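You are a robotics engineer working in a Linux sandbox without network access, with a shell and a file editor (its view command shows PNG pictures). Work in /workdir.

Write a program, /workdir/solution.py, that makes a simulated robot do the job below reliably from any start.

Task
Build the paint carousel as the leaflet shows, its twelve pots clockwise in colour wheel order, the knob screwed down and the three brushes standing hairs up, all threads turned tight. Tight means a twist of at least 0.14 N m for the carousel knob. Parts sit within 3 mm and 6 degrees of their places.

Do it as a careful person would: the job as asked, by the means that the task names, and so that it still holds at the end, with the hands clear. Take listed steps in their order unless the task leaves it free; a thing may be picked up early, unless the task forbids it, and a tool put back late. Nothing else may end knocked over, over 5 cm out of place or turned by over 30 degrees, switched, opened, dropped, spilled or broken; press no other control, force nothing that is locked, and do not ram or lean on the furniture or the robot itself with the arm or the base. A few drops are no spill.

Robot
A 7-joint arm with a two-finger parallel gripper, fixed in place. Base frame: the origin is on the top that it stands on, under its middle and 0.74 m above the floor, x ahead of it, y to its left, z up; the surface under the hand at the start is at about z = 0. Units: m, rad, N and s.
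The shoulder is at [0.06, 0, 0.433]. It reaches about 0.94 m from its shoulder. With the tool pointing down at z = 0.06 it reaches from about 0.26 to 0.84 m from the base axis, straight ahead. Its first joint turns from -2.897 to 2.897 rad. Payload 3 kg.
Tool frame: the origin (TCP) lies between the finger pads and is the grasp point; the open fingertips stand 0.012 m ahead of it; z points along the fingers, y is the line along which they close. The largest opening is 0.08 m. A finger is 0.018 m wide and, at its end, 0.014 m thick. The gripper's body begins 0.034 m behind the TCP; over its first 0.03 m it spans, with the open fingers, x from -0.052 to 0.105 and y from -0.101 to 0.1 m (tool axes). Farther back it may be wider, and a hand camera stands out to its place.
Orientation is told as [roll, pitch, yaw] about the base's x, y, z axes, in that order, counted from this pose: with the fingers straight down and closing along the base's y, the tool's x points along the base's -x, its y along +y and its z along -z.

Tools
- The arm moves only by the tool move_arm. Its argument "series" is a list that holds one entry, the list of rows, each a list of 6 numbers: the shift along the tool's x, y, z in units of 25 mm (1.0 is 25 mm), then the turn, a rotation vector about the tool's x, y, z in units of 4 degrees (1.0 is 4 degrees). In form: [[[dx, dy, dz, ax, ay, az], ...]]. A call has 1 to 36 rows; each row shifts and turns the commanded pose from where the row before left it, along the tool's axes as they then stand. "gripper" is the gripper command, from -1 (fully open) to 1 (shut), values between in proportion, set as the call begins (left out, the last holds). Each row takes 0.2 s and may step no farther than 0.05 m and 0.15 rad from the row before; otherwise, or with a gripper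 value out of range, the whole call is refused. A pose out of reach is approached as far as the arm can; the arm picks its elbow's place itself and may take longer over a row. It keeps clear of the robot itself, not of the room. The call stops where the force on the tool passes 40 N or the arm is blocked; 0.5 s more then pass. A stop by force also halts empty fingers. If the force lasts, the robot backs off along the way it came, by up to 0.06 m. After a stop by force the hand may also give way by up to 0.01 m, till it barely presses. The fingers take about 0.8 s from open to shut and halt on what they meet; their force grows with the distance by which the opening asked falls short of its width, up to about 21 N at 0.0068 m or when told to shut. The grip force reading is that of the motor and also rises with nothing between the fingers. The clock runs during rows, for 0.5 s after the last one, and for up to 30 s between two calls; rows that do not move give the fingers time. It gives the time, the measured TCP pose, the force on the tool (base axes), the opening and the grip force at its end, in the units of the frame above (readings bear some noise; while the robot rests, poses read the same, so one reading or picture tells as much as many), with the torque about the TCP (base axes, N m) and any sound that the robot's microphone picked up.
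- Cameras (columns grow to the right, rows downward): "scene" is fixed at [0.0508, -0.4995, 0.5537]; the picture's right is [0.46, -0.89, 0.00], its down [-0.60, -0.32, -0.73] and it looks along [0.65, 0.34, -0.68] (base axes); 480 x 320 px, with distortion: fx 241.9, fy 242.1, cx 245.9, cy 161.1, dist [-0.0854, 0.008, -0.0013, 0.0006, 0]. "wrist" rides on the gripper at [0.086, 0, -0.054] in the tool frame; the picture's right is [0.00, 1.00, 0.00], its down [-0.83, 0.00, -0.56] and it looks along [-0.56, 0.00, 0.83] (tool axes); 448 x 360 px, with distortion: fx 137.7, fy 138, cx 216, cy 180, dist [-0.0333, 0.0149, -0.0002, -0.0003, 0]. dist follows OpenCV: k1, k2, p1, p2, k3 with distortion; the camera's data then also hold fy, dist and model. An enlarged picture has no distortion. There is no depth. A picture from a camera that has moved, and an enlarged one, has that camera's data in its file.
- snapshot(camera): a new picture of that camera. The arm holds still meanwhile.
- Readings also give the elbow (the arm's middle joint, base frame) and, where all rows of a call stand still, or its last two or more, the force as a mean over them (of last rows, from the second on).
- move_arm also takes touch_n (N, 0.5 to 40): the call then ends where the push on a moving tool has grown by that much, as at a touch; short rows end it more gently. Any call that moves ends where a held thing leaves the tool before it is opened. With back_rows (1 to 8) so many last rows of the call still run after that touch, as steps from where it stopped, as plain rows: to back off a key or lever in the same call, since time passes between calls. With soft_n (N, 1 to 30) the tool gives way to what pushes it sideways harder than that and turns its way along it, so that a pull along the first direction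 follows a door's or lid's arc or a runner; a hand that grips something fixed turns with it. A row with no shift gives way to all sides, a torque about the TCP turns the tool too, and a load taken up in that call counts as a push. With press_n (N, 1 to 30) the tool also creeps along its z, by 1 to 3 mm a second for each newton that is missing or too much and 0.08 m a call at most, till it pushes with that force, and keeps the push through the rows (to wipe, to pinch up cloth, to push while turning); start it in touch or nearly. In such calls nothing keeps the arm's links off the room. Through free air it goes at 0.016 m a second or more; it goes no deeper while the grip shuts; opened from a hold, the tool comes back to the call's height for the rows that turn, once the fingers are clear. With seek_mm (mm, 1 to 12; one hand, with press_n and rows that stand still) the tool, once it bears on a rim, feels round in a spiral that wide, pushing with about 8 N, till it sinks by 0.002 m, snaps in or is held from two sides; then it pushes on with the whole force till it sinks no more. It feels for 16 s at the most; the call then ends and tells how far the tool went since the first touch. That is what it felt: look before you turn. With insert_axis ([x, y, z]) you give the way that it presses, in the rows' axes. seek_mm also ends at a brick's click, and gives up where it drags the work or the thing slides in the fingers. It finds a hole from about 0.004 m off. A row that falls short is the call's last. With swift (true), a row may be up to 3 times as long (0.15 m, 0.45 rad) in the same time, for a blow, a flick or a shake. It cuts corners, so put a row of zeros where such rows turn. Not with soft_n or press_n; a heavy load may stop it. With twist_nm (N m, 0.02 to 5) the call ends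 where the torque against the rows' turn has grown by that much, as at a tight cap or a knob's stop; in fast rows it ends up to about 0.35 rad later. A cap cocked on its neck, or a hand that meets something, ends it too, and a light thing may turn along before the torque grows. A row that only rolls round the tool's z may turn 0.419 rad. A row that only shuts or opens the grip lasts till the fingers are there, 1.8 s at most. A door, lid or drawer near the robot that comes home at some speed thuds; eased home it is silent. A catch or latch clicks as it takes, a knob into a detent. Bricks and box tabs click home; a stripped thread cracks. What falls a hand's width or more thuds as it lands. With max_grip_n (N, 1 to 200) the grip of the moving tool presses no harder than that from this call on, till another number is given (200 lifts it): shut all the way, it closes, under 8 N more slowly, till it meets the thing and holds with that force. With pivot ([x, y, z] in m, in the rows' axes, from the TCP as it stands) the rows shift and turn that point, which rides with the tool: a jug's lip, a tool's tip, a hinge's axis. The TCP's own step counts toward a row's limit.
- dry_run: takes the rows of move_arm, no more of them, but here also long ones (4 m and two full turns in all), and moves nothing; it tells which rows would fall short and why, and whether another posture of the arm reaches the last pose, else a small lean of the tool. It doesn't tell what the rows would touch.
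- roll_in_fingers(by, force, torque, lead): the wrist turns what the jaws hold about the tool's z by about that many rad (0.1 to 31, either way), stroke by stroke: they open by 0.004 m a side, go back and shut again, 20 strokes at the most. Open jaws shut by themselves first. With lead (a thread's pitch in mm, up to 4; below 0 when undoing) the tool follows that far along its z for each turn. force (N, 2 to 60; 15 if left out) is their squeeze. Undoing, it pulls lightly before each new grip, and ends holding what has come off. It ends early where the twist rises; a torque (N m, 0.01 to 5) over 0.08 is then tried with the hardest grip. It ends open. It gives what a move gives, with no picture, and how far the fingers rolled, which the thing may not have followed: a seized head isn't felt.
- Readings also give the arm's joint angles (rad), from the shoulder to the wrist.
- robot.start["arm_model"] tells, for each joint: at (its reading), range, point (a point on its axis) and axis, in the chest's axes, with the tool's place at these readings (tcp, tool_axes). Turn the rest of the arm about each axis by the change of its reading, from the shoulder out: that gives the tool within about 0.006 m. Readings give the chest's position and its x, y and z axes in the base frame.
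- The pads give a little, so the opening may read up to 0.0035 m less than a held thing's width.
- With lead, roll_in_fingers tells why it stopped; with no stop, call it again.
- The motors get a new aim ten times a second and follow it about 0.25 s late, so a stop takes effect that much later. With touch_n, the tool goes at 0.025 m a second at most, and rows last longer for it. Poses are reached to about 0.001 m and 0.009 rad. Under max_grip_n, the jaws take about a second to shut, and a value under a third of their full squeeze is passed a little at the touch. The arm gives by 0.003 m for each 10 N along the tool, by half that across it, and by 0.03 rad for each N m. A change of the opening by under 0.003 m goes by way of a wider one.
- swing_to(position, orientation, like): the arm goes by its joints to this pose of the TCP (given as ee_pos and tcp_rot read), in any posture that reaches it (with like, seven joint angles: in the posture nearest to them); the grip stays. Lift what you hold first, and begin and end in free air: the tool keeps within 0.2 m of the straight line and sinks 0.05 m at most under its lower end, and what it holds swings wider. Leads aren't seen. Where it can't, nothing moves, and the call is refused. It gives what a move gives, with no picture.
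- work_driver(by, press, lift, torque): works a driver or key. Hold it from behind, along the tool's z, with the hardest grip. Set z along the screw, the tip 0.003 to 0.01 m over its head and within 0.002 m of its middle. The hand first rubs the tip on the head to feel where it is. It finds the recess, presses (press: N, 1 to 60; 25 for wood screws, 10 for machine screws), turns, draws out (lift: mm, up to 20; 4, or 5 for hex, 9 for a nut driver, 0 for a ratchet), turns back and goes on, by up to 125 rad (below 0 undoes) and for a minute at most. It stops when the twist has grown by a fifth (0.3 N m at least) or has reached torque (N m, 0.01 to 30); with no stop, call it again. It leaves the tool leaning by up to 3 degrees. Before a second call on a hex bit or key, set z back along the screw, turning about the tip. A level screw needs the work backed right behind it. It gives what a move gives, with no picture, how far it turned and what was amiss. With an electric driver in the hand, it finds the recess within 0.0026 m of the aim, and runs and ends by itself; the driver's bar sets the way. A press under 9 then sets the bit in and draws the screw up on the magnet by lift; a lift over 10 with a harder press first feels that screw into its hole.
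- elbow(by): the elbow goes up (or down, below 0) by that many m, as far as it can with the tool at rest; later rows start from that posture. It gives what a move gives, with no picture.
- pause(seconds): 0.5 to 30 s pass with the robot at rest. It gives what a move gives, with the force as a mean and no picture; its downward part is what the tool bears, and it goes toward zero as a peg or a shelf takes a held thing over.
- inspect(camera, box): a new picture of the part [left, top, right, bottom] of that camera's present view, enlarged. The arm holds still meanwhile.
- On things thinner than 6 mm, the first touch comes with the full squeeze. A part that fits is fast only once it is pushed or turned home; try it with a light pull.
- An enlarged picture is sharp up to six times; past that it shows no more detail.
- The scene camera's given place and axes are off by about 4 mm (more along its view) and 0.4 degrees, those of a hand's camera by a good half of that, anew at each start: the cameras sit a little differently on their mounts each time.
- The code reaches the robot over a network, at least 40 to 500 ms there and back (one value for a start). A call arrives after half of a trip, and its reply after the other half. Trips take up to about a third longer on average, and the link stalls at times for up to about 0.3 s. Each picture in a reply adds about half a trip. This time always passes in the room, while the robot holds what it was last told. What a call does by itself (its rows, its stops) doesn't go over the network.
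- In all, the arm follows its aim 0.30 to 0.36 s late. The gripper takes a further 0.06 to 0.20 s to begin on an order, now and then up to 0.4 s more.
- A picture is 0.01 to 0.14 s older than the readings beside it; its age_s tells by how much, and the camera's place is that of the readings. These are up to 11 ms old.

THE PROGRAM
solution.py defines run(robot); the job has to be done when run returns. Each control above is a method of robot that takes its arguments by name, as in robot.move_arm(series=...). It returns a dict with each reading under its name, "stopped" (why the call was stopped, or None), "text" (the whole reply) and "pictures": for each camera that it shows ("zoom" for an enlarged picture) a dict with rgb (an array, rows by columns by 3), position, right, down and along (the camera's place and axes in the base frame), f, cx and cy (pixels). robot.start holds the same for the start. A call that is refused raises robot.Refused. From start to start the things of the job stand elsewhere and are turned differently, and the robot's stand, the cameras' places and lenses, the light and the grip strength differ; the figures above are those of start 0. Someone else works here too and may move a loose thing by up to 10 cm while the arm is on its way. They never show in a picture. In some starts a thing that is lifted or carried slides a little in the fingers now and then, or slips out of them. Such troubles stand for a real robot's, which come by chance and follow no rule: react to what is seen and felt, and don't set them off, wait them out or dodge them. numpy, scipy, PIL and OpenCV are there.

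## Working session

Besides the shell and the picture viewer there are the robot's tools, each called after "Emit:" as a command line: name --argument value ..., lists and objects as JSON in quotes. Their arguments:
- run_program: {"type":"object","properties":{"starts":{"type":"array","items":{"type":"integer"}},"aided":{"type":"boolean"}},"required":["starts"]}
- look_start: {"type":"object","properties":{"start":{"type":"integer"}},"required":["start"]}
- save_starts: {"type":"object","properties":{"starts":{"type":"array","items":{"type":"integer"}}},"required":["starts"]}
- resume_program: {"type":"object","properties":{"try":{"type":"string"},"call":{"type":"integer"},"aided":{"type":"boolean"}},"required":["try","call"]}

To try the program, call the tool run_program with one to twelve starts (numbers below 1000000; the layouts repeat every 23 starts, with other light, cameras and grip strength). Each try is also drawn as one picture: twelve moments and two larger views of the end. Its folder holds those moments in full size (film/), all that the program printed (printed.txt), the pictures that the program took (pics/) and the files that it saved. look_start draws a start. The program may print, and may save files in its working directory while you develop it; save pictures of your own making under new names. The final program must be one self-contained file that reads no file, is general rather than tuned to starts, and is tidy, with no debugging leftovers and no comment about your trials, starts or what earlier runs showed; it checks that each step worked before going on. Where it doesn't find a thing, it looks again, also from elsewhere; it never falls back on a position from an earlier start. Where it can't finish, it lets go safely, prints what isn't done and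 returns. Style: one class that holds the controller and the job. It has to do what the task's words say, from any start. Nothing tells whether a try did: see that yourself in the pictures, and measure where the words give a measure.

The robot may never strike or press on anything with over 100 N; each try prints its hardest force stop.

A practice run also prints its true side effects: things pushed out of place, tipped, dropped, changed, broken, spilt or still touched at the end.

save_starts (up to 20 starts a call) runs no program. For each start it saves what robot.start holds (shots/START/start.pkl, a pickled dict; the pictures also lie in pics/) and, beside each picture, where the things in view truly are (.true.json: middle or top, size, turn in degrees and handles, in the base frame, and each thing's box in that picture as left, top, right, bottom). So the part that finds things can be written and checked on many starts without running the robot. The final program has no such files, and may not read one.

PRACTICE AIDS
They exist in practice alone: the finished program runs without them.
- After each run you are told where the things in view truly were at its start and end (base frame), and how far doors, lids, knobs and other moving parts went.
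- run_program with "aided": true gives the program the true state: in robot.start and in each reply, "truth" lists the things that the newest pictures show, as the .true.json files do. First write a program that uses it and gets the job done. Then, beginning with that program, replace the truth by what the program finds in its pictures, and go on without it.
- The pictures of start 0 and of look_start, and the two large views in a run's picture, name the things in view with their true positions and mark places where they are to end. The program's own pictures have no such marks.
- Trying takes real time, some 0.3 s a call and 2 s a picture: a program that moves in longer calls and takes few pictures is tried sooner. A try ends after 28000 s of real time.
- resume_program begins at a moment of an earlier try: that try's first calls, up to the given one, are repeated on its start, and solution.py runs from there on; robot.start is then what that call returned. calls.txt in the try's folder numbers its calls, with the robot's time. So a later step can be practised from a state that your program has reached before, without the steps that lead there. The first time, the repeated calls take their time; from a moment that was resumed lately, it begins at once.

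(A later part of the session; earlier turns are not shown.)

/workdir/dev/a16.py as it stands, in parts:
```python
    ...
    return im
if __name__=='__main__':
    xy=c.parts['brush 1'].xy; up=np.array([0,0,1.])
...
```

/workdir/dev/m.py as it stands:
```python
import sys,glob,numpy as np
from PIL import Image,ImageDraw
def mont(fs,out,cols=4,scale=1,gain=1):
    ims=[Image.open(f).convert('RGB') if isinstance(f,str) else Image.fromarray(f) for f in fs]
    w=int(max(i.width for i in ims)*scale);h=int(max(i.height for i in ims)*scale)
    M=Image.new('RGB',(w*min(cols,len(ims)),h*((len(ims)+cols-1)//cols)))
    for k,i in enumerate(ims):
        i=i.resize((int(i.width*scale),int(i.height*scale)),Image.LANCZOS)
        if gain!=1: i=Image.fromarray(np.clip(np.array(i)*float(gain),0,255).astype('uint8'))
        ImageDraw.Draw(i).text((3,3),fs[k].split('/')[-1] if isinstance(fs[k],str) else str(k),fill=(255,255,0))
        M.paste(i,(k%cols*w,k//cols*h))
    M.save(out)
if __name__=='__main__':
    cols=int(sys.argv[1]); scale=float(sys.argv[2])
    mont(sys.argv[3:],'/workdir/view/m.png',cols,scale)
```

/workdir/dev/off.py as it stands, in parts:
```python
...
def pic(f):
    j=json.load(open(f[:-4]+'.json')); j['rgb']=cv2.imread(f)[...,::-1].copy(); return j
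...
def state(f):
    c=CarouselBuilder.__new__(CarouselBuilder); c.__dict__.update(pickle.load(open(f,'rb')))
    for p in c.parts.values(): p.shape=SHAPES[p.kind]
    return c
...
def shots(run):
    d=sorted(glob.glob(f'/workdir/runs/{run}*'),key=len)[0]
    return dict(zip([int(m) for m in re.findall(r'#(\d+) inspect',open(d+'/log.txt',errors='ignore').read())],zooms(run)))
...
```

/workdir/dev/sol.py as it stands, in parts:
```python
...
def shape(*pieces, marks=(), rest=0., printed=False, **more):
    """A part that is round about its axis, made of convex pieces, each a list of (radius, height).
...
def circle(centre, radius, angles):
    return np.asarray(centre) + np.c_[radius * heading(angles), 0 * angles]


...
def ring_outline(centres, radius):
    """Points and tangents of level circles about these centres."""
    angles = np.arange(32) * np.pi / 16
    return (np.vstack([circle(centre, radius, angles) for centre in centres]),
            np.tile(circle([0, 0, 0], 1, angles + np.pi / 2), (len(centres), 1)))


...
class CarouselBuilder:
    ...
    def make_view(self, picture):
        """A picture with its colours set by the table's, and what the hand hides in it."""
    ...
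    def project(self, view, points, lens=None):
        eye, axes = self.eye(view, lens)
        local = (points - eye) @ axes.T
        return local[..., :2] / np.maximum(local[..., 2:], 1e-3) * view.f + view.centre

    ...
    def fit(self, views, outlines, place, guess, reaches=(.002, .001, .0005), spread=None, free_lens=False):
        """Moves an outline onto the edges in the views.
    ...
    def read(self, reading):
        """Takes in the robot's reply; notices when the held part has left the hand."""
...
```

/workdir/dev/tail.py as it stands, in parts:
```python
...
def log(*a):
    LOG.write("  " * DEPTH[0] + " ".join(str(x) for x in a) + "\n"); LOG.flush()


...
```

```bash
cd /workdir; cat src/60_job.py; cat dev/tail.py; cat dev/opt.py; cat dev/build.sh; cat dev/off.py; cat dev/ed.py
```

```text
    # ------------------------------------------------------------ handling parts

    def take(self, part, leans, plan_leaving):
        """Picks a part up with a grip that suits its leaving; False if there is none."""
        form = part.shape
        for attempt in range(5):
            plan = self.plan_move(part, leans, plan_leaving)
            if plan is None:
                return False
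            self.set_jaws(plan.opening)
            self.travel(plan.empty[-1])
            if attempt < 2 and self.follow_moves():
                continue
            facing = part.facing
            self.measure_part(part)
            yaw = plan.pose[3] + (plan.hold.yaw is not None) * wrap(part.facing - facing)
            pose = grip_poses(form, plan.hold, part.xy, part.z, yaw)[0]
            if self.pose_gaps(pose[None], plan.opening, skip=[part.name]).min() > .002:
                break
        else:
            raise RuntimeError(f"the {part.name} does not keep still")
        shift = pose - plan.pose
        self.settle(plan.empty[-1] + shift)
        self.way_back = [corner + shift for corner in plan.empty]
        for corner in [*self.way_back[-2::-1], pose]:
            if not self.feel(corner, .01) and np.linalg.norm(self.tcp - corner[:3]) > .002:
                raise RuntimeError(f"the hand touched something on its way to the {part.name}")
        self.settle(pose)
        self.grip(part)
        turn, origin = stance(form, part.xy, part.z, plan.hold.tilt, self.pose[3])
        self.hold = changed(plan.hold, offset=(self.tcp - origin) @ turn * [1, 0, 1],
                            lean=self.pose[4] - plan.hold.tilt, sweep=0.)
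        self.held, part.state, part.handled = part, "held", True
        self.way_back = [corner + shift for corner in plan.full]
        if part.kind != "brush":
            self.learn_hold(True)
        self.follow(self.line(self.pose, pose + [0, 0, form.free, 0, 0], .006))
        self.back_out()
        if part.kind == "brush":
            self.learn_hold(False)
        return True

    def grip(self, part):
        """Shuts the jaws hard, and makes sure by their opening that they have the part."""
        self.set_jaws(0)
        if abs(self.opening + .0007 - 2 * part.shape.grip[0]) > .003:
            part.state = "lost"
            self.set_jaws(self.jaw_opening(part))
            raise RuntimeError(f"the jaws missed the {part.name}")

    def back_out(self):
        """Leaves a tight place by the corners that were noted on the way in."""
        while self.way_back:
            if self.way_back[0][2] > self.tcp[2] - .003:
                self.go(self.way_back[0])
            self.way_back.pop(0)

    def pose_for(self, xy, z, yaw):
        """The pose that has the held part's lowest point at this place."""
        return grip_poses(self.held.shape, self.hold, xy, z, yaw)[0]

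    def underside(self):
        return self.tcp[2] - self.pose_for(self.tcp[:2], 0, 0)[2]

    def bring(self, plan_leaving):
        """Carries the held part over the place where it is to be left; returns the plan for that."""
        for _ in range(4):
            plan = plan_leaving(self.hold)
            if plan is None:
                raise RuntimeError(f"the hand cannot leave the {self.held.name} as it now holds it")
            self.travel(plan.full[-1])
            if not self.measure_hold():
                break
        self.hold.tilt, self.way_back = plan.hold.tilt, list(plan.full)
        for corner in plan.full[-2::-1]:
            self.feel(corner)
        return plan

    def insert(self, plan, rim, depth):
        """Lowers the held part past a rim that may catch it."""
        firm, yaw = self.held.kind in SEATS, plan.pose[3]
        for attempt in range(6):
            aim = plan.xy + .0012 * (attempt > 1 and not firm) * heading(yaw + attempt * 2.1)
            for z in (rim + .012, rim + .005):
                if not self.feel(self.pose_for(aim, z, yaw)) and self.underside() > rim + .014:
                    raise RuntimeError(f"something is in the way of the {self.held.name}")
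            if self.measure_hold():
                continue
            self.feel(self.pose_for(aim, rim - depth - .001, yaw), .002)
            if self.underside() > rim - depth + .0012 and not self.measure_hold() and firm:
                self.seek()
            if self.underside() < rim - depth + .0012:
                return
        raise RuntimeError(f"the {self.held.name} does not go in")

    def lower(self, z, seated):
        """Lowers the held part straight down to a height; if it is to be seated there, till it bears."""
        def step_to(height):
            return self.pose + np.r_[.00015 * np.array(self.reading["ft_force"][:2]), height - self.underside(), 0, 0]

        on_post, stalls = self.held.kind in SEATS and z > .02, 0
        for _ in range(14):
            before = self.underside()
            if before < z + .005 or self.feel(step_to(z + .004 * seated), force=6. + 3 * stalls * on_post):
                break
            if on_post and abs(self.underside() - POST.shoulder) < .005:
                self.seek()
            elif self.underside() > before - .003:
                stalls += 1
                if stalls > 1 + 2 * on_post:
                    break
        if self.underside() > z + .007:
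            self.measure_hold()
        if self.underside() > z + .007:
            raise RuntimeError(f"the {self.held.name} is held up on its way down")
        for _ in range(3 * seated):
            before = self.underside()
            self.feel(step_to(z - .002), .0015, 3.)
            if not z + .0008 < self.underside() < before - .0005:
                break

    def release(self, plan, z, state):
        """Lets the held part go where it is, and leaves it."""
        part, self.held = self.held, None
        part.xy, part.z, part.tilt, part.state = plan.xy, z, 0., state
        shift = np.r_[self.tcp[:2] - plan.pose[:2], 0, self.pose[3:] - plan.pose[3:]]
        self.way_back = [corner + shift for corner in plan.empty]
        self.set_jaws(self.jaw_opening(part))
        self.follow(self.line(self.pose, self.pose + [0, 0, .012 * (len(plan.empty) == 1), 0, 0], .006))
        self.back_out()

    def put_down(self, spots):
        """Leaves the held part on the table at the first of these spots that the hand can use."""
        part = self.held
        plan = self.bring(lambda hold: self.plan_rest(part, hold, spots))
        self.lower(plan.z, plan.z < .001)
        self.release(plan, 0., "loose")
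        if abs(plan.hold.tilt) > 1 or not self.sits(part, part.xy, 0., .008):
            part.state = "lost"

    def move_aside(self, part):
        """Carries a part to an open place on the table, and sets it upright as far as the hand can."""
        spots = self.free_spots(part, part.xy)
        if not self.take(part, UPRIGHT, lambda hold: self.plan_rest(part, hold, spots[:3])):
            raise RuntimeError(f"the hand cannot get at the {part.name}")
        self.put_down(spots)

    # ------------------------------------------------------------ the job

    def make_room(self):
        """Moves away the parts that the turntable would land on, cover or hem in."""
        def in_the_way(part):
            away = np.linalg.norm(part.xy - self.foot.xy)
            if not .14 + part.shape.face[0] < away < .25:
                return away < .25
            self.reserved = [(*self.foot.xy, .128, SEATS["turntable"], .08)]
            plan = self.plan_move(part, UPRIGHT, lambda hold: Record(cost=0))
            self.reserved = []
            return plan is None or plan.cost > 5

        for _ in range(8):
            self.measure_post()
            crowding = [part for part in self.parts.values()
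                        if part.state == "loose" and part.kind not in ("turntable", "brush") and in_the_way(part)]
            if not crowding:
                return
            self.move_aside(max(crowding, key=lambda part: part.shape.face[1]))
        raise RuntimeError("there is no room for the turntable")

    def hardest_hole(self, brush):
        """The empty hole of the block that would be hardest to fill once the others are."""
        def cost(xy):
            self.reserved = [(*other, .006, BRUSH_HOLES.floor, BRUSH_HOLES.floor + brush.shape.height)
                             for other in self.holes if other is not xy]
            plans = [self.plan_drop(brush, hold, xy, BRUSH_HOLES.floor) for hold in self.holds(brush, brush.shape.leans)]
            self.reserved = []
            return min((plan.cost + 3 * rank for rank, plan in enumerate(plans) if plan), default=np.inf)

        return max(self.holes, key=cost)

    def place_for(self, part):
        """Measures where a part belongs: xy, the height of its underside there, and the rim that it must pass."""
        if part.kind == "pot":
            if self.pockets is None:
                self.read_wheel()
            return self.pockets[list(WHEEL).index(part.name)], POCKETS.floor, POCKETS.rim
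        if part.kind == "brush":
            self.read_block()
            return self.hardest_hole(part), BRUSH_HOLES.floor, BRUSH_HOLES.rim
        if part.kind == "turntable":
            self.make_room()
        elif part.kind in ("washer", "sleeve"):
            self.measure_post()
        return self.foot.xy, SEATS[part.kind], POST.top

    def mount(self, part):
        """Puts a part in its place; one that stands or lies awkwardly is first set up in the open."""
        def plan_leaving(hold):
            if part.kind != "knob" or abs(hold.lean) < .06 and abs(hold.offset[0]) < .0015:
                return self.plan_drop(part, hold, xy, seat)
            return None

        xy, seat, rim = self.place_for(part)
        if part.tilt > 1 and part.shape.printed or not self.take(part, part.shape.leans, plan_leaving):
            self.move_aside(part)
            return
        plan = self.bring(plan_leaving)
        self.insert(plan, rim, .003 if part.kind == "knob" else .0055)
        if part.kind == "knob":
            self.held, part.state, part.xy, part.z, part.tilt = None, "mounted", xy, seat, 0.
            self.screw_down(part)
            return
        self.lower(plan.z, plan.z < seat + .001)
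        self.release(plan, seat, "mounted")
        if part.kind == "pot":
            self.read_wheel()
        elif not self.sits(part, xy, seat):
            part.state = "lost"
        if part.state != "mounted":
            raise RuntimeError(f"the {part.name} does not sit in its place")

    def screw_down(self, knob):
        """Runs the knob, which is between the jaws, down its thread and turns it tight."""
        for _ in range(6):
            height = self.tcp[2]
            reading = self.read(self.robot.roll_in_fingers(by=15, force=30, torque=.19, lead=POST.lead_mm))
            if reading["stopped"] or self.tcp[2] > height - .001:
                break
        self.tighten(knob)

    def tighten(self, knob):
        """Turns the knob on in small steps with the hardest grip, until the wrist feels that it is tight."""
        pose = np.r_[self.foot.xy, knob.z + knob.shape.grip[1] + .001, bearing(self.foot.xy) + .5, 0]
        self.set_jaws(self.jaw_opening(knob))
        self.back_out()
        self.way_back = [pose + [0, 0, .05, 0, 0]]
        self.travel(self.way_back[0])
        self.feel(pose)
        self.grip(knob)
        twists = [0., 0.]
        while len(twists) < 30 and self.twist < POST.tight + .06:
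            twists.append(self.read(self.robot.move_arm(series=[[[0, 0, 0, 0, 0, .4]]]))["ft_torque"][2])
            self.twist = max(self.twist, np.mean(twists[-3:]))
        self.set_jaws(self.jaw_opening(knob))
        self.back_out()
        if not self.sits(knob, knob.xy, knob.z):
            self.twist = 0.
            raise RuntimeError("the knob is not down on the block")

    def undone(self):
        """The parts whose steps are still to be done, in the leaflet's order."""
        return [part for part in self.parts.values()
                if part.state != "mounted" or part.kind == "knob" and self.twist < POST.tight + .01]

    def step(self, part):
        """Does the next thing that a part needs."""
        part.tries += 1
        if part.kind == "foot":
            self.get_bearings(part.tries)
        elif part.state == "lost":
            part.sought = True
            self.find(part)
            part.sought = False
        elif part.state == "loose":
            self.mount(part)
        else:
            self.tighten(part)

    def recover(self):
        """After a setback: backs out, frees the hand and measures the carousel afresh."""
        self.back_out()
        if self.held:
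            self.put_down(self.free_spots(self.held, self.tcp[:2]))
        if self.foot.state == "mounted":
            self.measure_post()
        if self.parts["turntable"].state == "mounted":
            self.read_wheel()

    def let_go(self):
        """Sets down whatever is still held right where it is, and lifts the hand clear."""
        part, self.held, self.way_back = self.held, None, []
        if part:
            self.feel(np.r_[self.tcp[:2], .015, self.pose[3:]])
            part.state, part.xy = "lost", self.tcp[:2]
            self.set_jaws(self.jaw_opening(part))
        self.feel(np.r_[self.tcp[:2], max(self.tcp[2], .33), self.pose[3:]], force=10.)

    def build(self):
        """Works through the leaflet, going back to any step that has come undone."""
        setbacks = 0
        while self.undone() and self.undone()[0].tries < MAX_TRIES and setbacks < MAX_TRIES:
            try:
                if setbacks > 2:
                    self.let_go()
                if setbacks:
                    self.recover()
                setbacks, undone = 0, self.undone()
                self.step(next((part for part in undone if part.state == "lost" and not part.sought), undone[0]))
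                if not self.undone():
                    self.read_wheel()
            except (RuntimeError, self.robot.Refused) as error:
                print(f"Setback: {error}")
                setbacks += 1
        self.let_go()
        names = ", ".join(part.name for part in self.undone())
        print(f"Not done: {names}." if names else f"The carousel is built; the knob took {self.twist:.2f} N m.")


def run(robot):
    CarouselBuilder(robot).build()


# ================================================================ DEV ONLY
import pickle, time, traceback, base64, sys, os, zlib
STATE = None
DEVOPT = {}
#STATE_HERE
np.set_printoptions(precision=4, suppress=True, linewidth=220)
LOG = open("log.txt", "w")
DEPTH = [0]


def log(*a):
    LOG.write("  " * DEPTH[0] + " ".join(str(x) for x in a) + "\n"); LOG.flush()


def short(x):
    if isinstance(x, Record):
        if hasattr(x, "name"): return x.name + ("" if not hasattr(x, "score") else "@%s z%.4f t%.2f f%.2f s%.2f" % (x.xy, x.z, x.tilt, x.facing, x.score))
        if hasattr(x, "rgb"): return "view"
        if hasattr(x, "pose"): return "plan(%s cost %.2f z %.3f tilt %.2f n%d/%d)" % (x.pose, x.cost, x.z, x.hold.tilt, len(x.full), len(x.empty))
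        if hasattr(x, "offset"): return "hold(%s %.3f)" % (x.offset, x.lean)
        return "rec"
    if callable(x): return "fn"
    if isinstance(x, (list, tuple)) and len(x) > 4: return "[%d]" % len(x)
    if isinstance(x, (list, tuple)): return "[" + ",".join(short(y) for y in x[:8]) + "]"
    if isinstance(x, dict): return "{" + ",".join(k + ":" + short(v) for k, v in x.items()) + "}"
    if isinstance(x, np.ndarray): return str(x) if x.size < 14 and x.dtype != object else "arr%s" % (x.shape,)
    if isinstance(x, (float, np.floating)): return "%.4f" % x
    return str(x)


class Spy:
    def __init__(self, robot):
        self._r, self.n, self.start, self.Refused, self.truth = robot, DEVOPT.get("call", 0), robot.start, robot.Refused, {}
        self.keep(robot.start)

    def keep(self, r):
        t = r.get("truth")
        if t:
            for th in (t["things"] if isinstance(t, dict) else t):
                self.truth[th["name"]] = (self.n, th)

    def __getattr__(self, name):
        f = getattr(self._r, name)

        def call(**k):
            self.n += 1
            r = f(**k)
            self.keep(r)
            a = {q: v for q, v in k.items() if q != "series"}
            if name == "inspect": log("#%d inspect" % self.n, a["box"])
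            else:
                log("#%d %s t=%.0f rows=%s" % (self.n, name, r["t"], len(k["series"][0]) if "series" in k else ""), short(a) if name != "swing_to" else "", r["ee_pos"], "F", r.get("mean force", r["ft_force"]), "T", r["ft_torque"], "w", r["gripper_width"], r["finger_force"],
                    "STOP " + r["stopped"][:60] if r["stopped"] else "", {q: v for q, v in r.items() if q not in ("t", "ee_pos", "tcp_rot", "ft_force", "mean force", "ft_torque", "gripper_width", "finger_force", "joint angles", "elbow", "chest position", "chest axes", "stopped", "text", "pictures", "truth") and "joints allow" not in q} or "",
                    *[l for l in r["text"].split("\n") if "sound" in l or "heard" in l])
            return r
        return call


NAMES = {"foot": "carousel foot", "washer": "bronze washer", "turntable": "pot turntable", "sleeve": "spacer sleeve", "block": "brush block", "knob": "carousel knob"}
QUIET = set("holds leads_up standing undone outline_in slide_onto fit_part hide_others floors berths plan_rest free_spots back_out grip fit_turned search_hold within_reach plan_travel colour_share edge_score plan_drop sharpen set_post view_held forward inverse obstacles gaps hand_gaps pose_gaps arm_gaps load_points load make_view balance hide eye project chart on_table open_ground edges read follow line arc go feel settle set_jaws way_out plan_reach jaw_opening usual_hold pose_for underside loose hide_tall hide_part snap fit".split())


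def wrapm(name, f):
    def g(self, *a, **k):
        if name in ("step",):
            d = {q: v for q, v in self.__dict__.items() if q not in ("robot", "reading", "views")}
            pickle.dump(d, open("state_%04d.pkl" % self.robot.n, "wb"))
        log(">", name, *[short(x) + (" " + x.state if name == "step" else "") for x in a], *["%s=%s" % (q, short(v)) for q, v in k.items()])
        DEPTH[0] += 1; t = time.process_time()
        try:
            r = f(self, *a, **k)
        except Exception as e:
            DEPTH[0] -= 1
            log("! %s %r" % (name, e)); raise
        DEPTH[0] -= 1
        t = time.process_time() - t
        extra = ""
        if name in ("measure_hold", "learn_hold"): extra = short(self.hold)
        if name == "measure_post": extra = short(self.foot.xy)
        if name == "calibrate": extra = short(self.lens)
        if name == "read_wheel": extra = "p0 %s centre %s" % (self.pockets[0], self.pockets.mean(0))
        if name == "read_block": extra = short(self.holes)
        if name == "tighten": extra = "twist %.3f" % self.twist
        if name == "find_all": extra = "lost " + short([p.name for p in self.parts.values() if p.state == "lost"])
        part = a[1][0] if name == "locate" else self.foot if name == "measure_post" else self.held if name in ("measure_hold", "learn_hold") else None
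        if part is not None:
            th = self.robot.truth.get(NAMES.get(part.name, part.name + " paint pot"))
            if th:
                extra += " TRUE@%d %s" % (th[0], {q: v for q, v in th[1].items() if q not in ("name", "box")})
                if name in ("measure_hold", "learn_hold"):
                    extra += " EST %s" % (self.tcp - self.axes @ tool_axes(0., self.hold.lean).T @ (self.hold.offset - [0, 0, part.shape.solids[-1][2] / 2]))
        if r is not None or extra or t > 1.5: log("<", name, short(r) if r is not None else "", extra, "cpu %.1f" % t if t > 1.5 else "")
        return r
    return g


def devfit(self, views, outlines, place, guess, *a, **k):
    x, support = _fit(self, views, outlines, place, guess, *a, **k)
    who = sys._getframe(1).f_code.co_name
    log("fit", who, short(x), "support %.2f" % support)
    if len(views) == 1:
        turn, shift = place(x)
        im = np.clip(views[0].rgb, 0, 255).astype("uint8")
        im[views[0].clear == 0] //= 2
        im = cv2.resize(im, None, fx=1.5, fy=1.5, interpolation=cv2.INTER_CUBIC)
        for p in (self.project(views[0], outlines[0][0] @ turn.T + shift) + .5) * 1.5 - .5:
            if np.abs(p).max() < 3000: cv2.circle(im, tuple(int(round(v * 16)) for v in p), 16, (255, 0, 255), -1, cv2.LINE_AA, 4)
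        cv2.putText(im, "%.2f" % support, (4, 40), 0, .6, (255, 255, 0), 1)
        fn = "f%04d_%s.jpg" % (self.robot.n, who)
        if support >= BEST.get(fn, -1):
            BEST[fn] = support
            cv2.imwrite(fn, im[..., ::-1])
    return x, support


BEST = {}
_fit = CarouselBuilder.fit
CarouselBuilder.fit = devfit
for _n, _f in list(vars(CarouselBuilder).items()):
    if callable(_f) and not _n.startswith("_") and _n not in QUIET and not isinstance(_f, staticmethod):
        setattr(CarouselBuilder, _n, wrapm(_n, _f))


def run(robot):
    spy = Spy(robot)
    try:
        if STATE:
            c = CarouselBuilder.__new__(CarouselBuilder)
            c.__dict__.update(pickle.loads(zlib.decompress(base64.b64decode(STATE))))
            for p in c.parts.values(): p.shape = SHAPES[p.kind]
            c.robot = spy; c.read(spy.start)
        else:
            c = CarouselBuilder(spy)
        DEVOPT.get("pre", lambda c: None)(c)
        c.build()
    except Exception:
        log(traceback.format_exc()); print(traceback.format_exc()[-120:])
    log("cpu total %.0f" % time.process_time())
def _undone(self):
    return [p for p in _und(self) if p.kind != "pot" or p.state == "lost" and self.foot.state == "mounted" and p.handled]
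_und = CarouselBuilder.undone
CarouselBuilder.undone = _undone
#!/bin/sh
# usage: build.sh [final | dev [state.pkl]]
cd /workdir
cat src/*.py > dev/sol.py
case "$1" in
final) cp dev/sol.py solution.py;;
dev) python - "$2" <<'PY'
import sys,base64,zlib,re
t=open('/workdir/dev/tail.py').read()
if sys.argv[1]:
    n=int(re.search(r'state_(\d+)',sys.argv[1]).group(1))
    t=t.replace('#STATE_HERE','STATE=%r\nDEVOPT["call"]=%d'%(base64.b64encode(zlib.compress(open(sys.argv[1],'rb').read())),n))
open('/workdir/solution.py','w').write(open('/workdir/dev/sol.py').read()+t+open('/workdir/dev/opt.py').read())
PY
;;
esac
import sys,glob,json,pickle,numpy as np,cv2
sys.path.insert(0,'/workdir/dev')
import sol
from sol import *
from m import mont
from types import SimpleNamespace as NS
np.set_printoptions(precision=4,suppress=True,linewidth=200)
def pic(f):
    j=json.load(open(f[:-4]+'.json')); j['rgb']=cv2.imread(f)[...,::-1].copy(); return j
def fresh(s):
    st=pickle.load(open(f'/workdir/shots/{s}/start.pkl','rb')); return sol.CarouselBuilder(NS(start=st))
def state(f):
    c=CarouselBuilder.__new__(CarouselBuilder); c.__dict__.update(pickle.load(open(f,'rb')))
    for p in c.parts.values(): p.shape=SHAPES[p.kind]
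    return c
def zooms(run): return sorted(glob.glob(sorted(glob.glob(f'/workdir/runs/{run}*'),key=len)[0]+'/pics/*zoom.png'),key=lambda f:int(f.split('/')[-1].split('_')[0]))
import re
def shots(run):
    d=sorted(glob.glob(f'/workdir/runs/{run}*'),key=len)[0]
    return dict(zip([int(m) for m in re.findall(r'#(\d+) inspect',open(d+'/log.txt',errors='ignore').read())],zooms(run)))
def state_at(run,n):
    d=sorted(glob.glob(f'/workdir/runs/{run}*'),key=len)[0]
    return state([f for f in sorted(glob.glob(d+'/state_[0-9]*.pkl')) if int(f[-8:-4])<=n][-1])
import glob
def rep(old,new,count=1):
    hits=[(p,open(p).read()) for p in sorted(glob.glob('/workdir/src/*.py'))]
    hits=[(p,s) for p,s in hits if old in s]
    assert len(hits)==1 and hits[0][1].count(old)==count,(len(hits),[h[1].count(old) for h in hits],old)
    open(hits[0][0],'w').write(hits[0][1].replace(old,new))
def setdef(name,text):
    """replace a method (4-space indent) or function by name"""
    import re
    for p in sorted(glob.glob('/workdir/src/*.py')):
        s=open(p).read()
        m=re.search(r'^( *)(@staticmethod\n *)?def %s\(.*\n((\1 +.*)?\n)*'%name,s,re.M)
        if m:
            body=m.group(0); tail=body[len(body.rstrip('\n')):]
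            open(p,'w').write(s[:m.start()]+(text.strip('\n')+tail if text else '')+s[m.end():]); return
    raise KeyError(name)
def after(name,text):
    import re
    for p in sorted(glob.glob('/workdir/src/*.py')):
        s=open(p).read()
        m=re.search(r'^( *)(@staticmethod\n *)?def %s\(.*\n((\1 +.*)?\n)*'%name,s,re.M)
        if m:
            e=m.start()+len(m.group(0).rstrip('\n'))
            open(p,'w').write(s[:e]+('\n\n' if m.group(1) else '\n\n\n')+text.strip('\n')+s[e:]); return
    raise KeyError(name)
```

```bash
cd /workdir; cat dev/lg.sh; cat dev/a15.py; grep -a -n "calibrate" runs/03[3-5]*/log.txt | grep -a -v "> cal" | cut -c1-220 | tail -50
```

```text
#!/bin/sh
# lg.sh RUN [from-pattern] : condensed log
grep -v "inspect\|find_parts\|> travel\|> plan_move\|> locate\|> fetch\|> look_down\|< fetch\|< step\|< thread_on\|> refresh\|> measure_hold\|> learn_hold\|^  File\|^    [a-z~]" $(ls -d runs/$1* | sort | head -1)/log.txt | sed 's/^ *//; s/move_arm //; s/T \[[^]]*\] //; s/.size.: \[[^]]*\], //; s/stopped in row/row/; s/: the force on the tool changed.*/ touch/' | awk -v p="$2" 'p==""||index($0,p){f=1} f' | cut -c1-${3:-190}
from off import *
import re
run='034_start37'
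c=state(f'/workdir/runs/{run}/state_geo.pkl'); Z=zooms(run)
calls=[int(m) for m in re.findall(r'#(\d+) inspect',open(f'/workdir/runs/{run}/log.txt').read())]
F=dict(zip(calls,Z)); print(calls)
b=c.parts['block']; rim=ring_outline([[0,0,.04]],b.shape.radius); ims=[]
sel=[n for n in calls if 23<=n<=35 or 66<=n<=80]
for n in sel:
    p=pic(F[n]); v=c.make_view(p)
    x,s=c.fit([v],[rim],lambda x:(np.diag([1+x[2],1+x[2],1]),np.r_[x[:2],0]),np.r_[b.xy,0],(.002,.001,.0005))
    print(n,'age',p.get('age_s'),'miss mm',(x[:2]-b.xy)*1e3,'r %.2f'%(x[2]*29),'s %.2f'%s,'f',p['f'])
    im=np.clip(v.rgb,0,255).astype('uint8')
    for u in c.project(v,rim[0]+np.r_[b.xy,0]): cv2.circle(im,tuple(int(round(t)) for t in u),1,(255,0,255),-1)
    ims.append(im)
mont(ims,'/workdir/view/m.png',6,.55)
runs/033_start34/log.txt:152:        fit calibrate [ 0.0888  0.538   0.001   0.0022 -0.0032 -0.0021 -0.0044 -0.0006] support 0.81
runs/033_start34/log.txt:153:      < calibrate  [ 0.001   0.0022 -0.0032 -0.0021 -0.0044 -0.0006] 
runs/034_start35/log.txt:142:        fit calibrate [ 0.2555 -0.1042  0.0016 -0.0022  0.0054 -0.0007  0.0018 -0.0014] support 0.84
runs/034_start35/log.txt:143:      < calibrate  [ 0.0016 -0.0022  0.0054 -0.0007  0.0018 -0.0014] 
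runs/034_start37/log.txt:142:        fit calibrate [ 0.3023 -0.0368 -0.0016  0.0009  0.0031 -0.0001 -0.0007  0.001 ] support 0.56
runs/034_start37/log.txt:143:      ! calibrate RuntimeError('the views of the brush block disagree')
runs/034_start37/log.txt:303:        fit calibrate [ 0.3023 -0.0369 -0.0017  0.0011  0.0029 -0.0012 -0.0015  0.0014] support 0.78
runs/034_start37/log.txt:304:      < calibrate  [-0.0017  0.0011  0.0029 -0.0012 -0.0015  0.0014] 
runs/035_start28/log.txt:145:        fit calibrate [ 0.4196  0.1342 -0.0022 -0.0002 -0.0012  0.0008  0.0022 -0.0023] support 0.50
runs/035_start28/log.txt:146:      < calibrate  [-0.0022 -0.0002 -0.0012  0.0008  0.0022 -0.0023] 
runs/035_start30/log.txt:145:        fit calibrate [ 0.3968  0.0871 -0.0019  0.0005 -0.0035  0.0022 -0.0036 -0.0003] support 0.69
runs/035_start30/log.txt:146:      < calibrate  [-0.0019  0.0005 -0.0035  0.0022 -0.0036 -0.0003] 
runs/035_start32/log.txt:142:        fit calibrate [ 0.2874  0.181   0.0007  0.0004 -0.0023 -0.0001  0.003  -0.0039] support 0.78
runs/035_start32/log.txt:143:      < calibrate  [ 0.0007  0.0004 -0.0023 -0.0001  0.003  -0.0039] 
runs/035_start34/log.txt:161:        fit calibrate [ 0.089   0.5379  0.0011  0.0016 -0.0034  0.0005 -0.004   0.0001] support 0.84
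runs/035_start34/log.txt:162:      < calibrate  [ 0.0011  0.0016 -0.0034  0.0005 -0.004   0.0001] 
runs/035_start36/log.txt:142:        fit calibrate [ 0.3398  0.1542 -0.0001  0.0021  0.0011 -0.004  -0.0011  0.0035] support 0.84
runs/035_start36/log.txt:143:      < calibrate  [-0.0001  0.0021  0.0011 -0.004  -0.0011  0.0035] 
runs/035_start39/log.txt:161:        fit calibrate [ 0.0657  0.5466  0.0003  0.001   0.0032  0.0006 -0.0043 -0.0001] support 0.81
runs/035_start39/log.txt:162:      < calibrate  [ 0.0003  0.001   0.0032  0.0006 -0.0043 -0.0001] 
runs/035_start43/log.txt:147:        fit calibrate [ 0.1089  0.315  -0.0004  0.0019  0.0021 -0.0001 -0.0002  0.0079] support 0.84
runs/035_start43/log.txt:148:      < calibrate  [-0.0004  0.0019  0.0021 -0.0001 -0.0002  0.0079] 
runs/035_start45/log.txt:146:        fit calibrate [ 0.055   0.3538 -0.0012  0.0026  0.0005  0.0006 -0.0033 -0.0015] support 0.81
runs/035_start45/log.txt:147:      < calibrate  [-0.0012  0.0026  0.0005  0.0006 -0.0033 -0.0015] 
```

```bash
cd /workdir; sed -n 60,150p runs/035_start28/log.txt | grep -a -v "move_arm\|> travel\|> look_down" | cut -c1-200; ls runs/035_start28 | head -50
```

```text
        < locate lime@[0.7068 0.2857] z0.0000 t0.00 f-0.39 s0.81  TRUE@21 {'centre': [0.706, 0.282, 0.023], 'size': [0.034, 0.034, 0.046], 'yaw': -140.0, 'tilt': 0, 'foot_top_z': [0.0, 0.046]} 
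        > locate [view] [green]
          fit fit_part [ 0.0014 -0.0004  0.      0.      0.     -0.    ] support 0.67
        < locate green@[0.5074 0.2348] z0.0000 t0.00 f-1.54 s0.67  TRUE@21 {'centre': [0.506, 0.232, 0.023], 'size': [0.034, 0.034, 0.046], 'yaw': -65.0, 'tilt': 0, 'foot_top_z': [0.0, 0.046]} 
        > locate [view] [teal]
          fit fit_part [-0.      0.0007  0.     -0.     -0.      0.    ] support 0.65
        < locate teal@[0.6396 0.5963] z0.0000 t0.00 f1.60 s0.65  TRUE@21 {'centre': [0.639, 0.594, 0.023], 'size': [0.034, 0.034, 0.046], 'yaw': -58.0, 'tilt': 0, 'foot_top_z': [0.0, 0.046]} 
        > locate [view] [blue]
          fit fit_part [-0.0002  0.0002 -0.      0.      0.     -0.    ] support 0.70
        < locate blue@[0.4882 0.5898] z0.0000 t0.00 f-1.32 s0.70  TRUE@21 {'centre': [0.488, 0.588, 0.023], 'size': [0.034, 0.034, 0.046], 'yaw': -57.0, 'tilt': 0, 'foot_top_z': [0.0, 0.046]} 
        > locate [view] [indigo]
          fit fit_part [-0.0003 -0.0003  0.     -0.     -0.     -0.    ] support 0.74
        < locate indigo@[0.3969 0.2617] z0.0000 t0.00 f2.07 s0.74  TRUE@21 {'centre': [0.395, 0.26, 0.023], 'size': [0.034, 0.034, 0.046], 'yaw': -37.0, 'tilt': 0, 'foot_top_z': [0.0, 0.046]} 
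        > locate [view] [violet]
          fit fit_part [-0.0002 -0.0001 -0.      0.     -0.     -0.    ] support 0.83
        < locate violet@[0.5614 0.3323] z0.0000 t0.00 f-1.78 s0.83  TRUE@21 {'centre': [0.56, 0.329, 0.023], 'size': [0.034, 0.034, 0.046], 'yaw': -31.0, 'tilt': 0, 'foot_top_z': [0.0, 0.046]} 
        > locate [view] [magenta]
          fit fit_part [ 0.0004  0.0002  0.      0.      0.     -0.    ] support 0.80
        < locate magenta@[0.5656 0.2646] z0.0000 t0.00 f-0.29 s0.80  TRUE@21 {'centre': [0.565, 0.261, 0.023], 'size': [0.034, 0.034, 0.046], 'yaw': -103.0, 'tilt': 0, 'foot_top_z': [0.0, 0.046]} 
        > locate [view] [sleeve]
          fit fit_part [ 0.0001 -0.0002 -0.      0.     -0.     -0.    ] support 0.88
        < locate sleeve@[0.2685 0.4174] z0.0000 t0.00 f-1.68 s0.88  TRUE@21 {'centre': [0.268, 0.415, 0.01], 'size': [0.024, 0.024, 0.02], 'yaw': 65.0, 'tilt': 0, 'foot_top_z': [0.0, 0.02]} 
        > locate [view] [knob]
          fit fit_part [ 0.0006 -0.0001 -0.      0.     -0.     -0.    ] support 0.39
        < locate knob@[0.3466 0.4391] z0.0000 t0.00 f-2.23 s0.39  
      < find_all  lost [] cpu 1.7
      > calibrate
        #24 inspect [178, 124, 253, 184]
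        > find_parts [view] [block] [[0.3499 0.0666],[0.4899 0.2066]]
        < find_parts {block:[0.4219 0.1346]}  
        > locate [view] [block]
          fit fit_part [-0.001   0.0006 -0.     -0.     -0.      0.    ] support 0.73
        < locate block@[0.4222 0.1352] z0.0000 t0.00 f2.71 s0.73  
        #27 inspect [146, 89, 286, 202]
        > find_parts [view] [block] [[0.3499 0.0666],[0.4899 0.2066]]
        < find_parts {block:[0.4199 0.1366]}  
        > locate [view] [block]
          fit fit_part [ 0.0004 -0.0002 -0.      0.     -0.      0.    ] support 0.86
        < locate block@[0.4204 0.1364] z0.0000 t0.00 f-2.84 s0.86  
        #29 inspect [179, 124, 253, 184]
        > find_parts [view] [block] [[0.3499 0.0666],[0.4899 0.2066]]
        < find_parts {block:[0.4179 0.1366]}  
        > locate [view] [block]
          fit fit_part [-0.0008 -0.0013 -0.      0.     -0.     -0.    ] support 0.80
        < locate block@[0.4183 0.1365] z0.0000 t0.00 f-2.39 s0.80  
        #32 inspect [146, 89, 286, 201]
        > find_parts [view] [block] [[0.3499 0.0666],[0.4899 0.2066]]
        < find_parts {block:[0.4179 0.1346]}  
        > locate [view] [block]
          fit fit_part [ 0.0006  0.0001 -0.      0.     -0.      0.    ] support 0.89
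        < locate block@[0.4173 0.1347] z0.0000 t0.00 f-2.99 s0.89  
        #35 inspect [178, 123, 253, 183]
        > find_parts [view] [block] [[0.3499 0.0666],[0.4899 0.2066]]
        < find_parts {block:[0.4219 0.1306]}  
        > locate [view] [block]
          fit fit_part [ 0.0001 -0.0009 -0.      0.      0.      0.    ] support 0.74
        < locate block@[0.4184 0.1321] z0.0000 t0.00 f-0.94 s0.74  
        #37 inspect [146, 91, 285, 203]
        > find_parts [view] [block] [[0.3499 0.0666],[0.4899 0.2066]]
        < find_parts {block:[0.4179 0.1326]}  
        > locate [view] [block]
          fit fit_part [ 0.0004  0.0006 -0.      0.     -0.      0.    ] support 0.86
        < locate block@[0.4183 0.132 ] z0.0000 t0.00 f-2.34 s0.86  
        fit calibrate [ 0.4196  0.1342 -0.0022 -0.0002 -0.0012  0.0008  0.0022 -0.0023] support 0.50
      < calibrate  [-0.0022 -0.0002 -0.0012  0.0008  0.0022 -0.0023] 
      > map_room [15]
      > fit_leaflet [15]
        fit fit_leaflet [ 0.0019  0.0343 -0.0428] support 0.05
      > find_all [15]
calls.txt
f0021_fit_part.jpg
f0024_fit_part.jpg
f0027_fit_part.jpg
f0029_fit_part.jpg
f0032_fit_part.jpg
f0035_fit_part.jpg
f0037_fit_part.jpg
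f0042_measure_post.jpg
f0047_fit_part.jpg
f0053_learn_hold.jpg
film
film.png
log.txt
pics
printed.txt
solution.py
state_0000.pkl
state_0037.pkl
```

```bash
cd /workdir; sh dev/build.sh; cat > dev/a17.py <<'E'
from off import *
import re,sys
def calviews(run):
    d=sorted(glob.glob(f'/workdir/runs/{run}*'),key=len)[0]
    L=open(d+'/log.txt',errors='ignore').read()
    seg=L[L.index('> calibrate'):]; seg=seg[:seg.index('fit calibrate')]
    calls=[int(m) for m in re.findall(r'#(\d+) inspect',seg)]
    places=[np.array([float(t) for t in m.split()]) for m in re.findall(r'< locate block@\[([^\]]*)\]',seg)]
    return calls,places
if __name__=='__main__':
  run=sys.argv[1]
  c=state(sorted(glob.glob(f'/workdir/runs/{run}/state_[0-9]*.pkl'))[1]); F=shots(run)
  calls,places=calviews(run)
  b=c.parts['block']; rim=ring_outline([[0,0,.04]],b.shape.radius); ims=[]
  print(c.lens,b.xy)
  for n in calls:
    p=pic(F[n]); v=c.make_view(p)
    x,s=c.fit([v],[rim],lambda x:(np.diag([1+x[2],1+x[2],1]),np.r_[x[:2],0]),np.r_[b.xy,0],(.002,.001,.0005))
    print(n,'age',p.get('age_s'),'miss mm',(x[:2]-b.xy)*1e3,'r %.2f'%(x[2]*29),'s %.2f'%s,'f',p['f'],p['position'])
    im=np.clip(v.rgb,0,255).astype('uint8')
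    for u in c.project(v,rim[0]+np.r_[b.xy,0]): cv2.circle(im,tuple(int(round(t)) for t in u),1,(255,0,255),-1)
    ims.append(im)
  mont(ims,'/workdir/view/m.png',3,.9)
E
cd dev; python a17.py 035_start28; grep -a "^ *#\(2[2-9]\|3[0-7]\) " ../runs/035_start28/log.txt | cut -c1-150
```

```text
[-0.0022 -0.0002 -0.0012  0.0008  0.0022 -0.0023] [0.4209 0.134 ]
24 age 0.03 miss mm [-1.0829  0.2829] r 0.02 s 0.91 f 817.2 [0.3794, 0.2283, 0.271]
27 age 0.047 miss mm [-1.3999  0.166 ] r 0.03 s 1.00 f 431.4 [0.4214, 0.1362, 0.1705]
29 age 0.018 miss mm [-0.7151  0.6584] r 0.03 s 0.91 f 818.5 [0.3562, 0.0617, 0.2714]
32 age 0.036 miss mm [-1.1826  0.2443] r -0.00 s 1.00 f 433.7 [0.421, 0.1372, 0.1711]
35 age 0.04 miss mm [-1.0697  0.3537] r 0.01 s 0.88 f 817.2 [0.5069, 0.0859, 0.2699]
37 age 0.018 miss mm [-1.3724  0.1436] r -0.01 s 1.00 f 435.5 [0.4215, 0.1351, 0.1707]
            #22 move_arm t=30 rows=28 {} [0.4164, 0.1494, 0.2164] F [-0.1, -0.2, 0.1] T [0.01, 0.01, 0.0] w 0.0798 0.0  
            #23 move_arm t=31 rows=2 {} [0.4143, 0.1504, 0.2166] F [0.2, 0.2, 0.4] T [-0.02, -0.03, 0.0] w 0.0798 0.1  
        #24 inspect [178, 124, 253, 184]
            #25 move_arm t=34 rows=11 {} [0.4806, 0.1299, 0.0869] F [-0.5, 0.7, -0.3] T [-0.01, 0.04, 0.0] w 0.0798 0.0  
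            #26 move_arm t=36 rows=2 {} [0.4814, 0.1281, 0.0899] F [0.3, -0.1, 0.3] T [0.02, 0.01, 0.02] w 0.0798 0.1  
        #27 inspect [146, 89, 286, 202]
            #28 move_arm t=40 rows=11 {} [0.4109, 0.1265, 0.2167] F [0.7, 0.4, -0.3] T [0.01, -0.02, 0.04] w 0.0798 0.1  
        #29 inspect [179, 124, 253, 184]
            #30 move_arm t=43 rows=9 {} [0.4165, 0.1982, 0.0873] F [0.6, -0.1, -0.7] T [0.01, -0.02, -0.03] w 0.0798 0.2  
            #31 move_arm t=44 rows=2 {} [0.4172, 0.199, 0.0903] F [0.2, -0.1, -0.7] T [-0.01, -0.02, 0.02] w 0.0798 0.1  
        #32 inspect [146, 89, 286, 201]
            #33 move_arm t=48 rows=11 {} [0.4341, 0.1294, 0.2177] F [-0.4, -0.4, 0.2] T [-0.01, 0.01, -0.02] w 0.0798 0.0  
            #34 move_arm t=49 rows=2 {} [0.4316, 0.1295, 0.2157] F [0.4, -0.1, -0.1] T [0.01, 0.02, -0.02] w 0.0798 0.1  
        #35 inspect [178, 123, 253, 183]
            #36 move_arm t=52 rows=7 {} [0.3616, 0.1527, 0.0897] F [0.4, -0.1, -0.2] T [0.03, 0.0, -0.02] w 0.0798 0.0  
        #37 inspect [146, 91, 285, 203]
```

View /workdir/view/m.png

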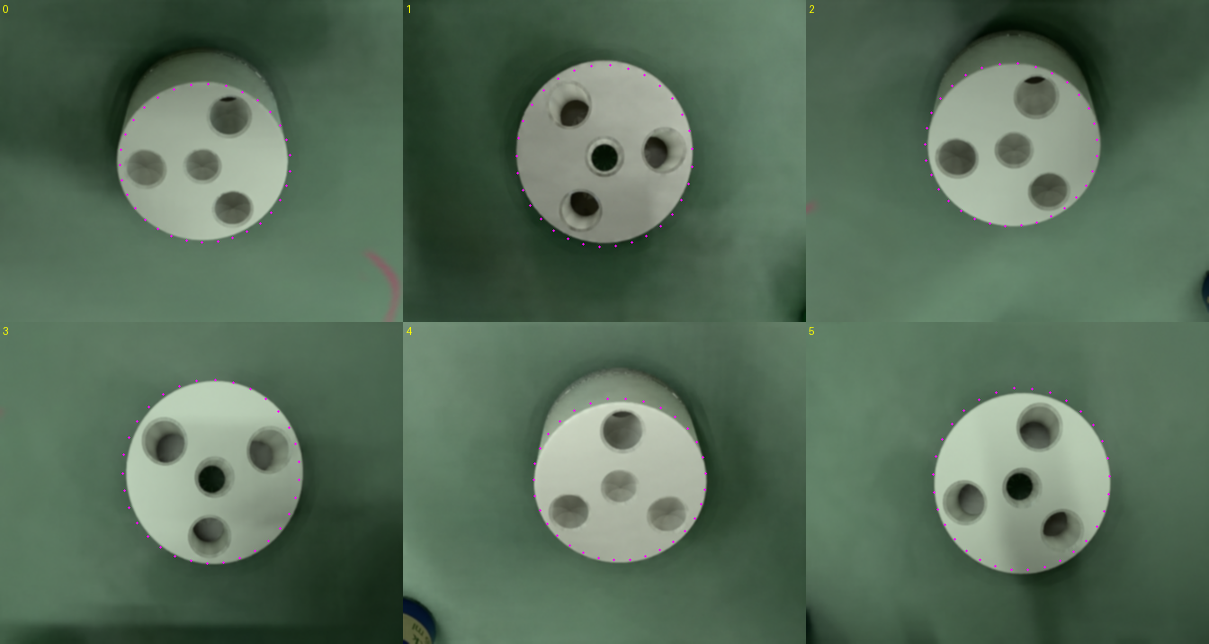

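```bash
cd /workdir; sh dev/lg.sh 035_start28 "> step washer" 260 | head -60; cat runs/035_start28/printed.txt; cd dev; python m.py 3 .6 ../runs/035_start28/f0042*.jpg ../runs/035_start28/f0047*.jpg ../runs/035_start28/f0053*.jpg
```

```text
> step washer loose
> mount washer
> place_for washer
> measure_post
#38 t=56 rows=2 {} [0.3598, 0.1533, 0.1143] F [1.1, -0.4, -0.4] w 0.0798 0.0  
#39 t=59 rows=11 {} [0.2244, 0.2994, 0.2184] F [0.3, -0.2, -1.7] w 0.0798 0.1  
> follow_moves
< follow_moves False  
fit measure_post [0.2769 0.2711] support 0.80
< measure_post  [0.2769 0.2711] TRUE@42 {'centre': [0.276, 0.271, 0.074], 'yaw': -3.0, 'tilt': 0, 'foot_top_z': [0.0, 0.147]} 
< place_for [[0.2769 0.2711],0.0220,0.1470]  
> take washer [7] fn
> holds washer [7]
< holds <generator object CarouselBuilder.holds at 0x7fcf26dfb840>  
> leads_up [[0.25   0.1181 0.0833 0.7135 0.72  ]] 0.0520 arr(40, 3) [washer]
< leads_up True  
> leads_up [[0.25   0.1181 0.0833 0.7135 0.72  ]] 0.0680 None [washer]
< leads_up True  
> leads_up [[0.2769 0.2711 0.1955 0.966  0.72  ]] 0.0520 arr(40, 3) [washer]
< leads_up True  
> leads_up [[0.2769 0.2711 0.1955 0.966  0.72  ]] 0.0680 None [washer]
< leads_up True  
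> leads_up [[ 0.25    0.1181  0.0831 -0.421   0.85  ]] 0.0520 arr(40, 3) [washer]
< leads_up True  
> leads_up [[ 0.25    0.1181  0.0831 -0.421   0.85  ]] 0.0680 None [washer]
< leads_up True  
> leads_up [[0.2769 0.2711 0.1955 0.966  0.85  ]] 0.0520 arr(40, 3) [washer]
< leads_up True  
> leads_up [[0.2769 0.2711 0.1955 0.966  0.85  ]] 0.0680 None [washer]
< leads_up True  
> leads_up [[ 0.25    0.1181  0.0829 -0.1592  0.45  ]] 0.0520 arr(40, 3) [washer]
< leads_up True  
> leads_up [[ 0.25    0.1181  0.0829 -0.1592  0.45  ]] 0.0680 None [washer]
< leads_up True  
> leads_up [[0.2769 0.2711 0.1955 0.966  0.45  ]] 0.0520 arr(40, 3) [washer]
< leads_up True  
> leads_up [[0.2769 0.2711 0.1955 0.966  0.45  ]] 0.0680 None [washer]
< leads_up True  
> leads_up [[ 0.25    0.1181  0.082  -0.5955  0.25  ]] 0.0520 arr(40, 3) [washer]
< leads_up True  
> leads_up [[ 0.25    0.1181  0.082  -0.5955  0.25  ]] 0.0680 None [washer]
< leads_up True  
> leads_up [[0.2769 0.2711 0.1955 0.966  0.25  ]] 0.0520 arr(40, 3) [washer]
< leads_up True  
> leads_up [[0.2769 0.2711 0.1955 0.966  0.25  ]] 0.0680 None [washer]
< leads_up True  
> leads_up [[ 0.25    0.1181  0.082   3.6806 -0.25  ]] 0.0520 arr(40, 3) [washer]
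< leads_up False  
> leads_up [[ 0.25    0.1181  0.082   3.2442 -0.25  ]] 0.0520 arr(40, 3) [washer]
< leads_up False  
> leads_up [[ 0.25    0.1181  0.082   3.5933 -0.25  ]] 0.0520 arr(40, 3) [washer]
< leads_up False  
> leads_up [[ 0.25    0.1181  0.082   3.3315 -0.25  ]] 0.0520 arr(40, 3) [washer]
< leads_up False  
> leads_up [[ 0.25    0.1181  0.082   3.4188 -0.25  ]] 0.0520 arr(40, 3) [washer]
< leads_up True  
> leads_up [[ 0.25    0.1181  0.082   3.4188 -0.25  ]] 0.0680 None [washer]
< leads_up True  
> leads_up [[ 0.2769  0.2711  0.1955  4.0203 -0.25  ]] 0.0520 arr(40, 3) [washer]
< leads_up True  
Setback: the washer does not sit properly in the hand
                            ^^^^^^^^^^^^^^^^^
AttributeError: 'types.SimpleNamespace' object has no attribute 'outline'
```

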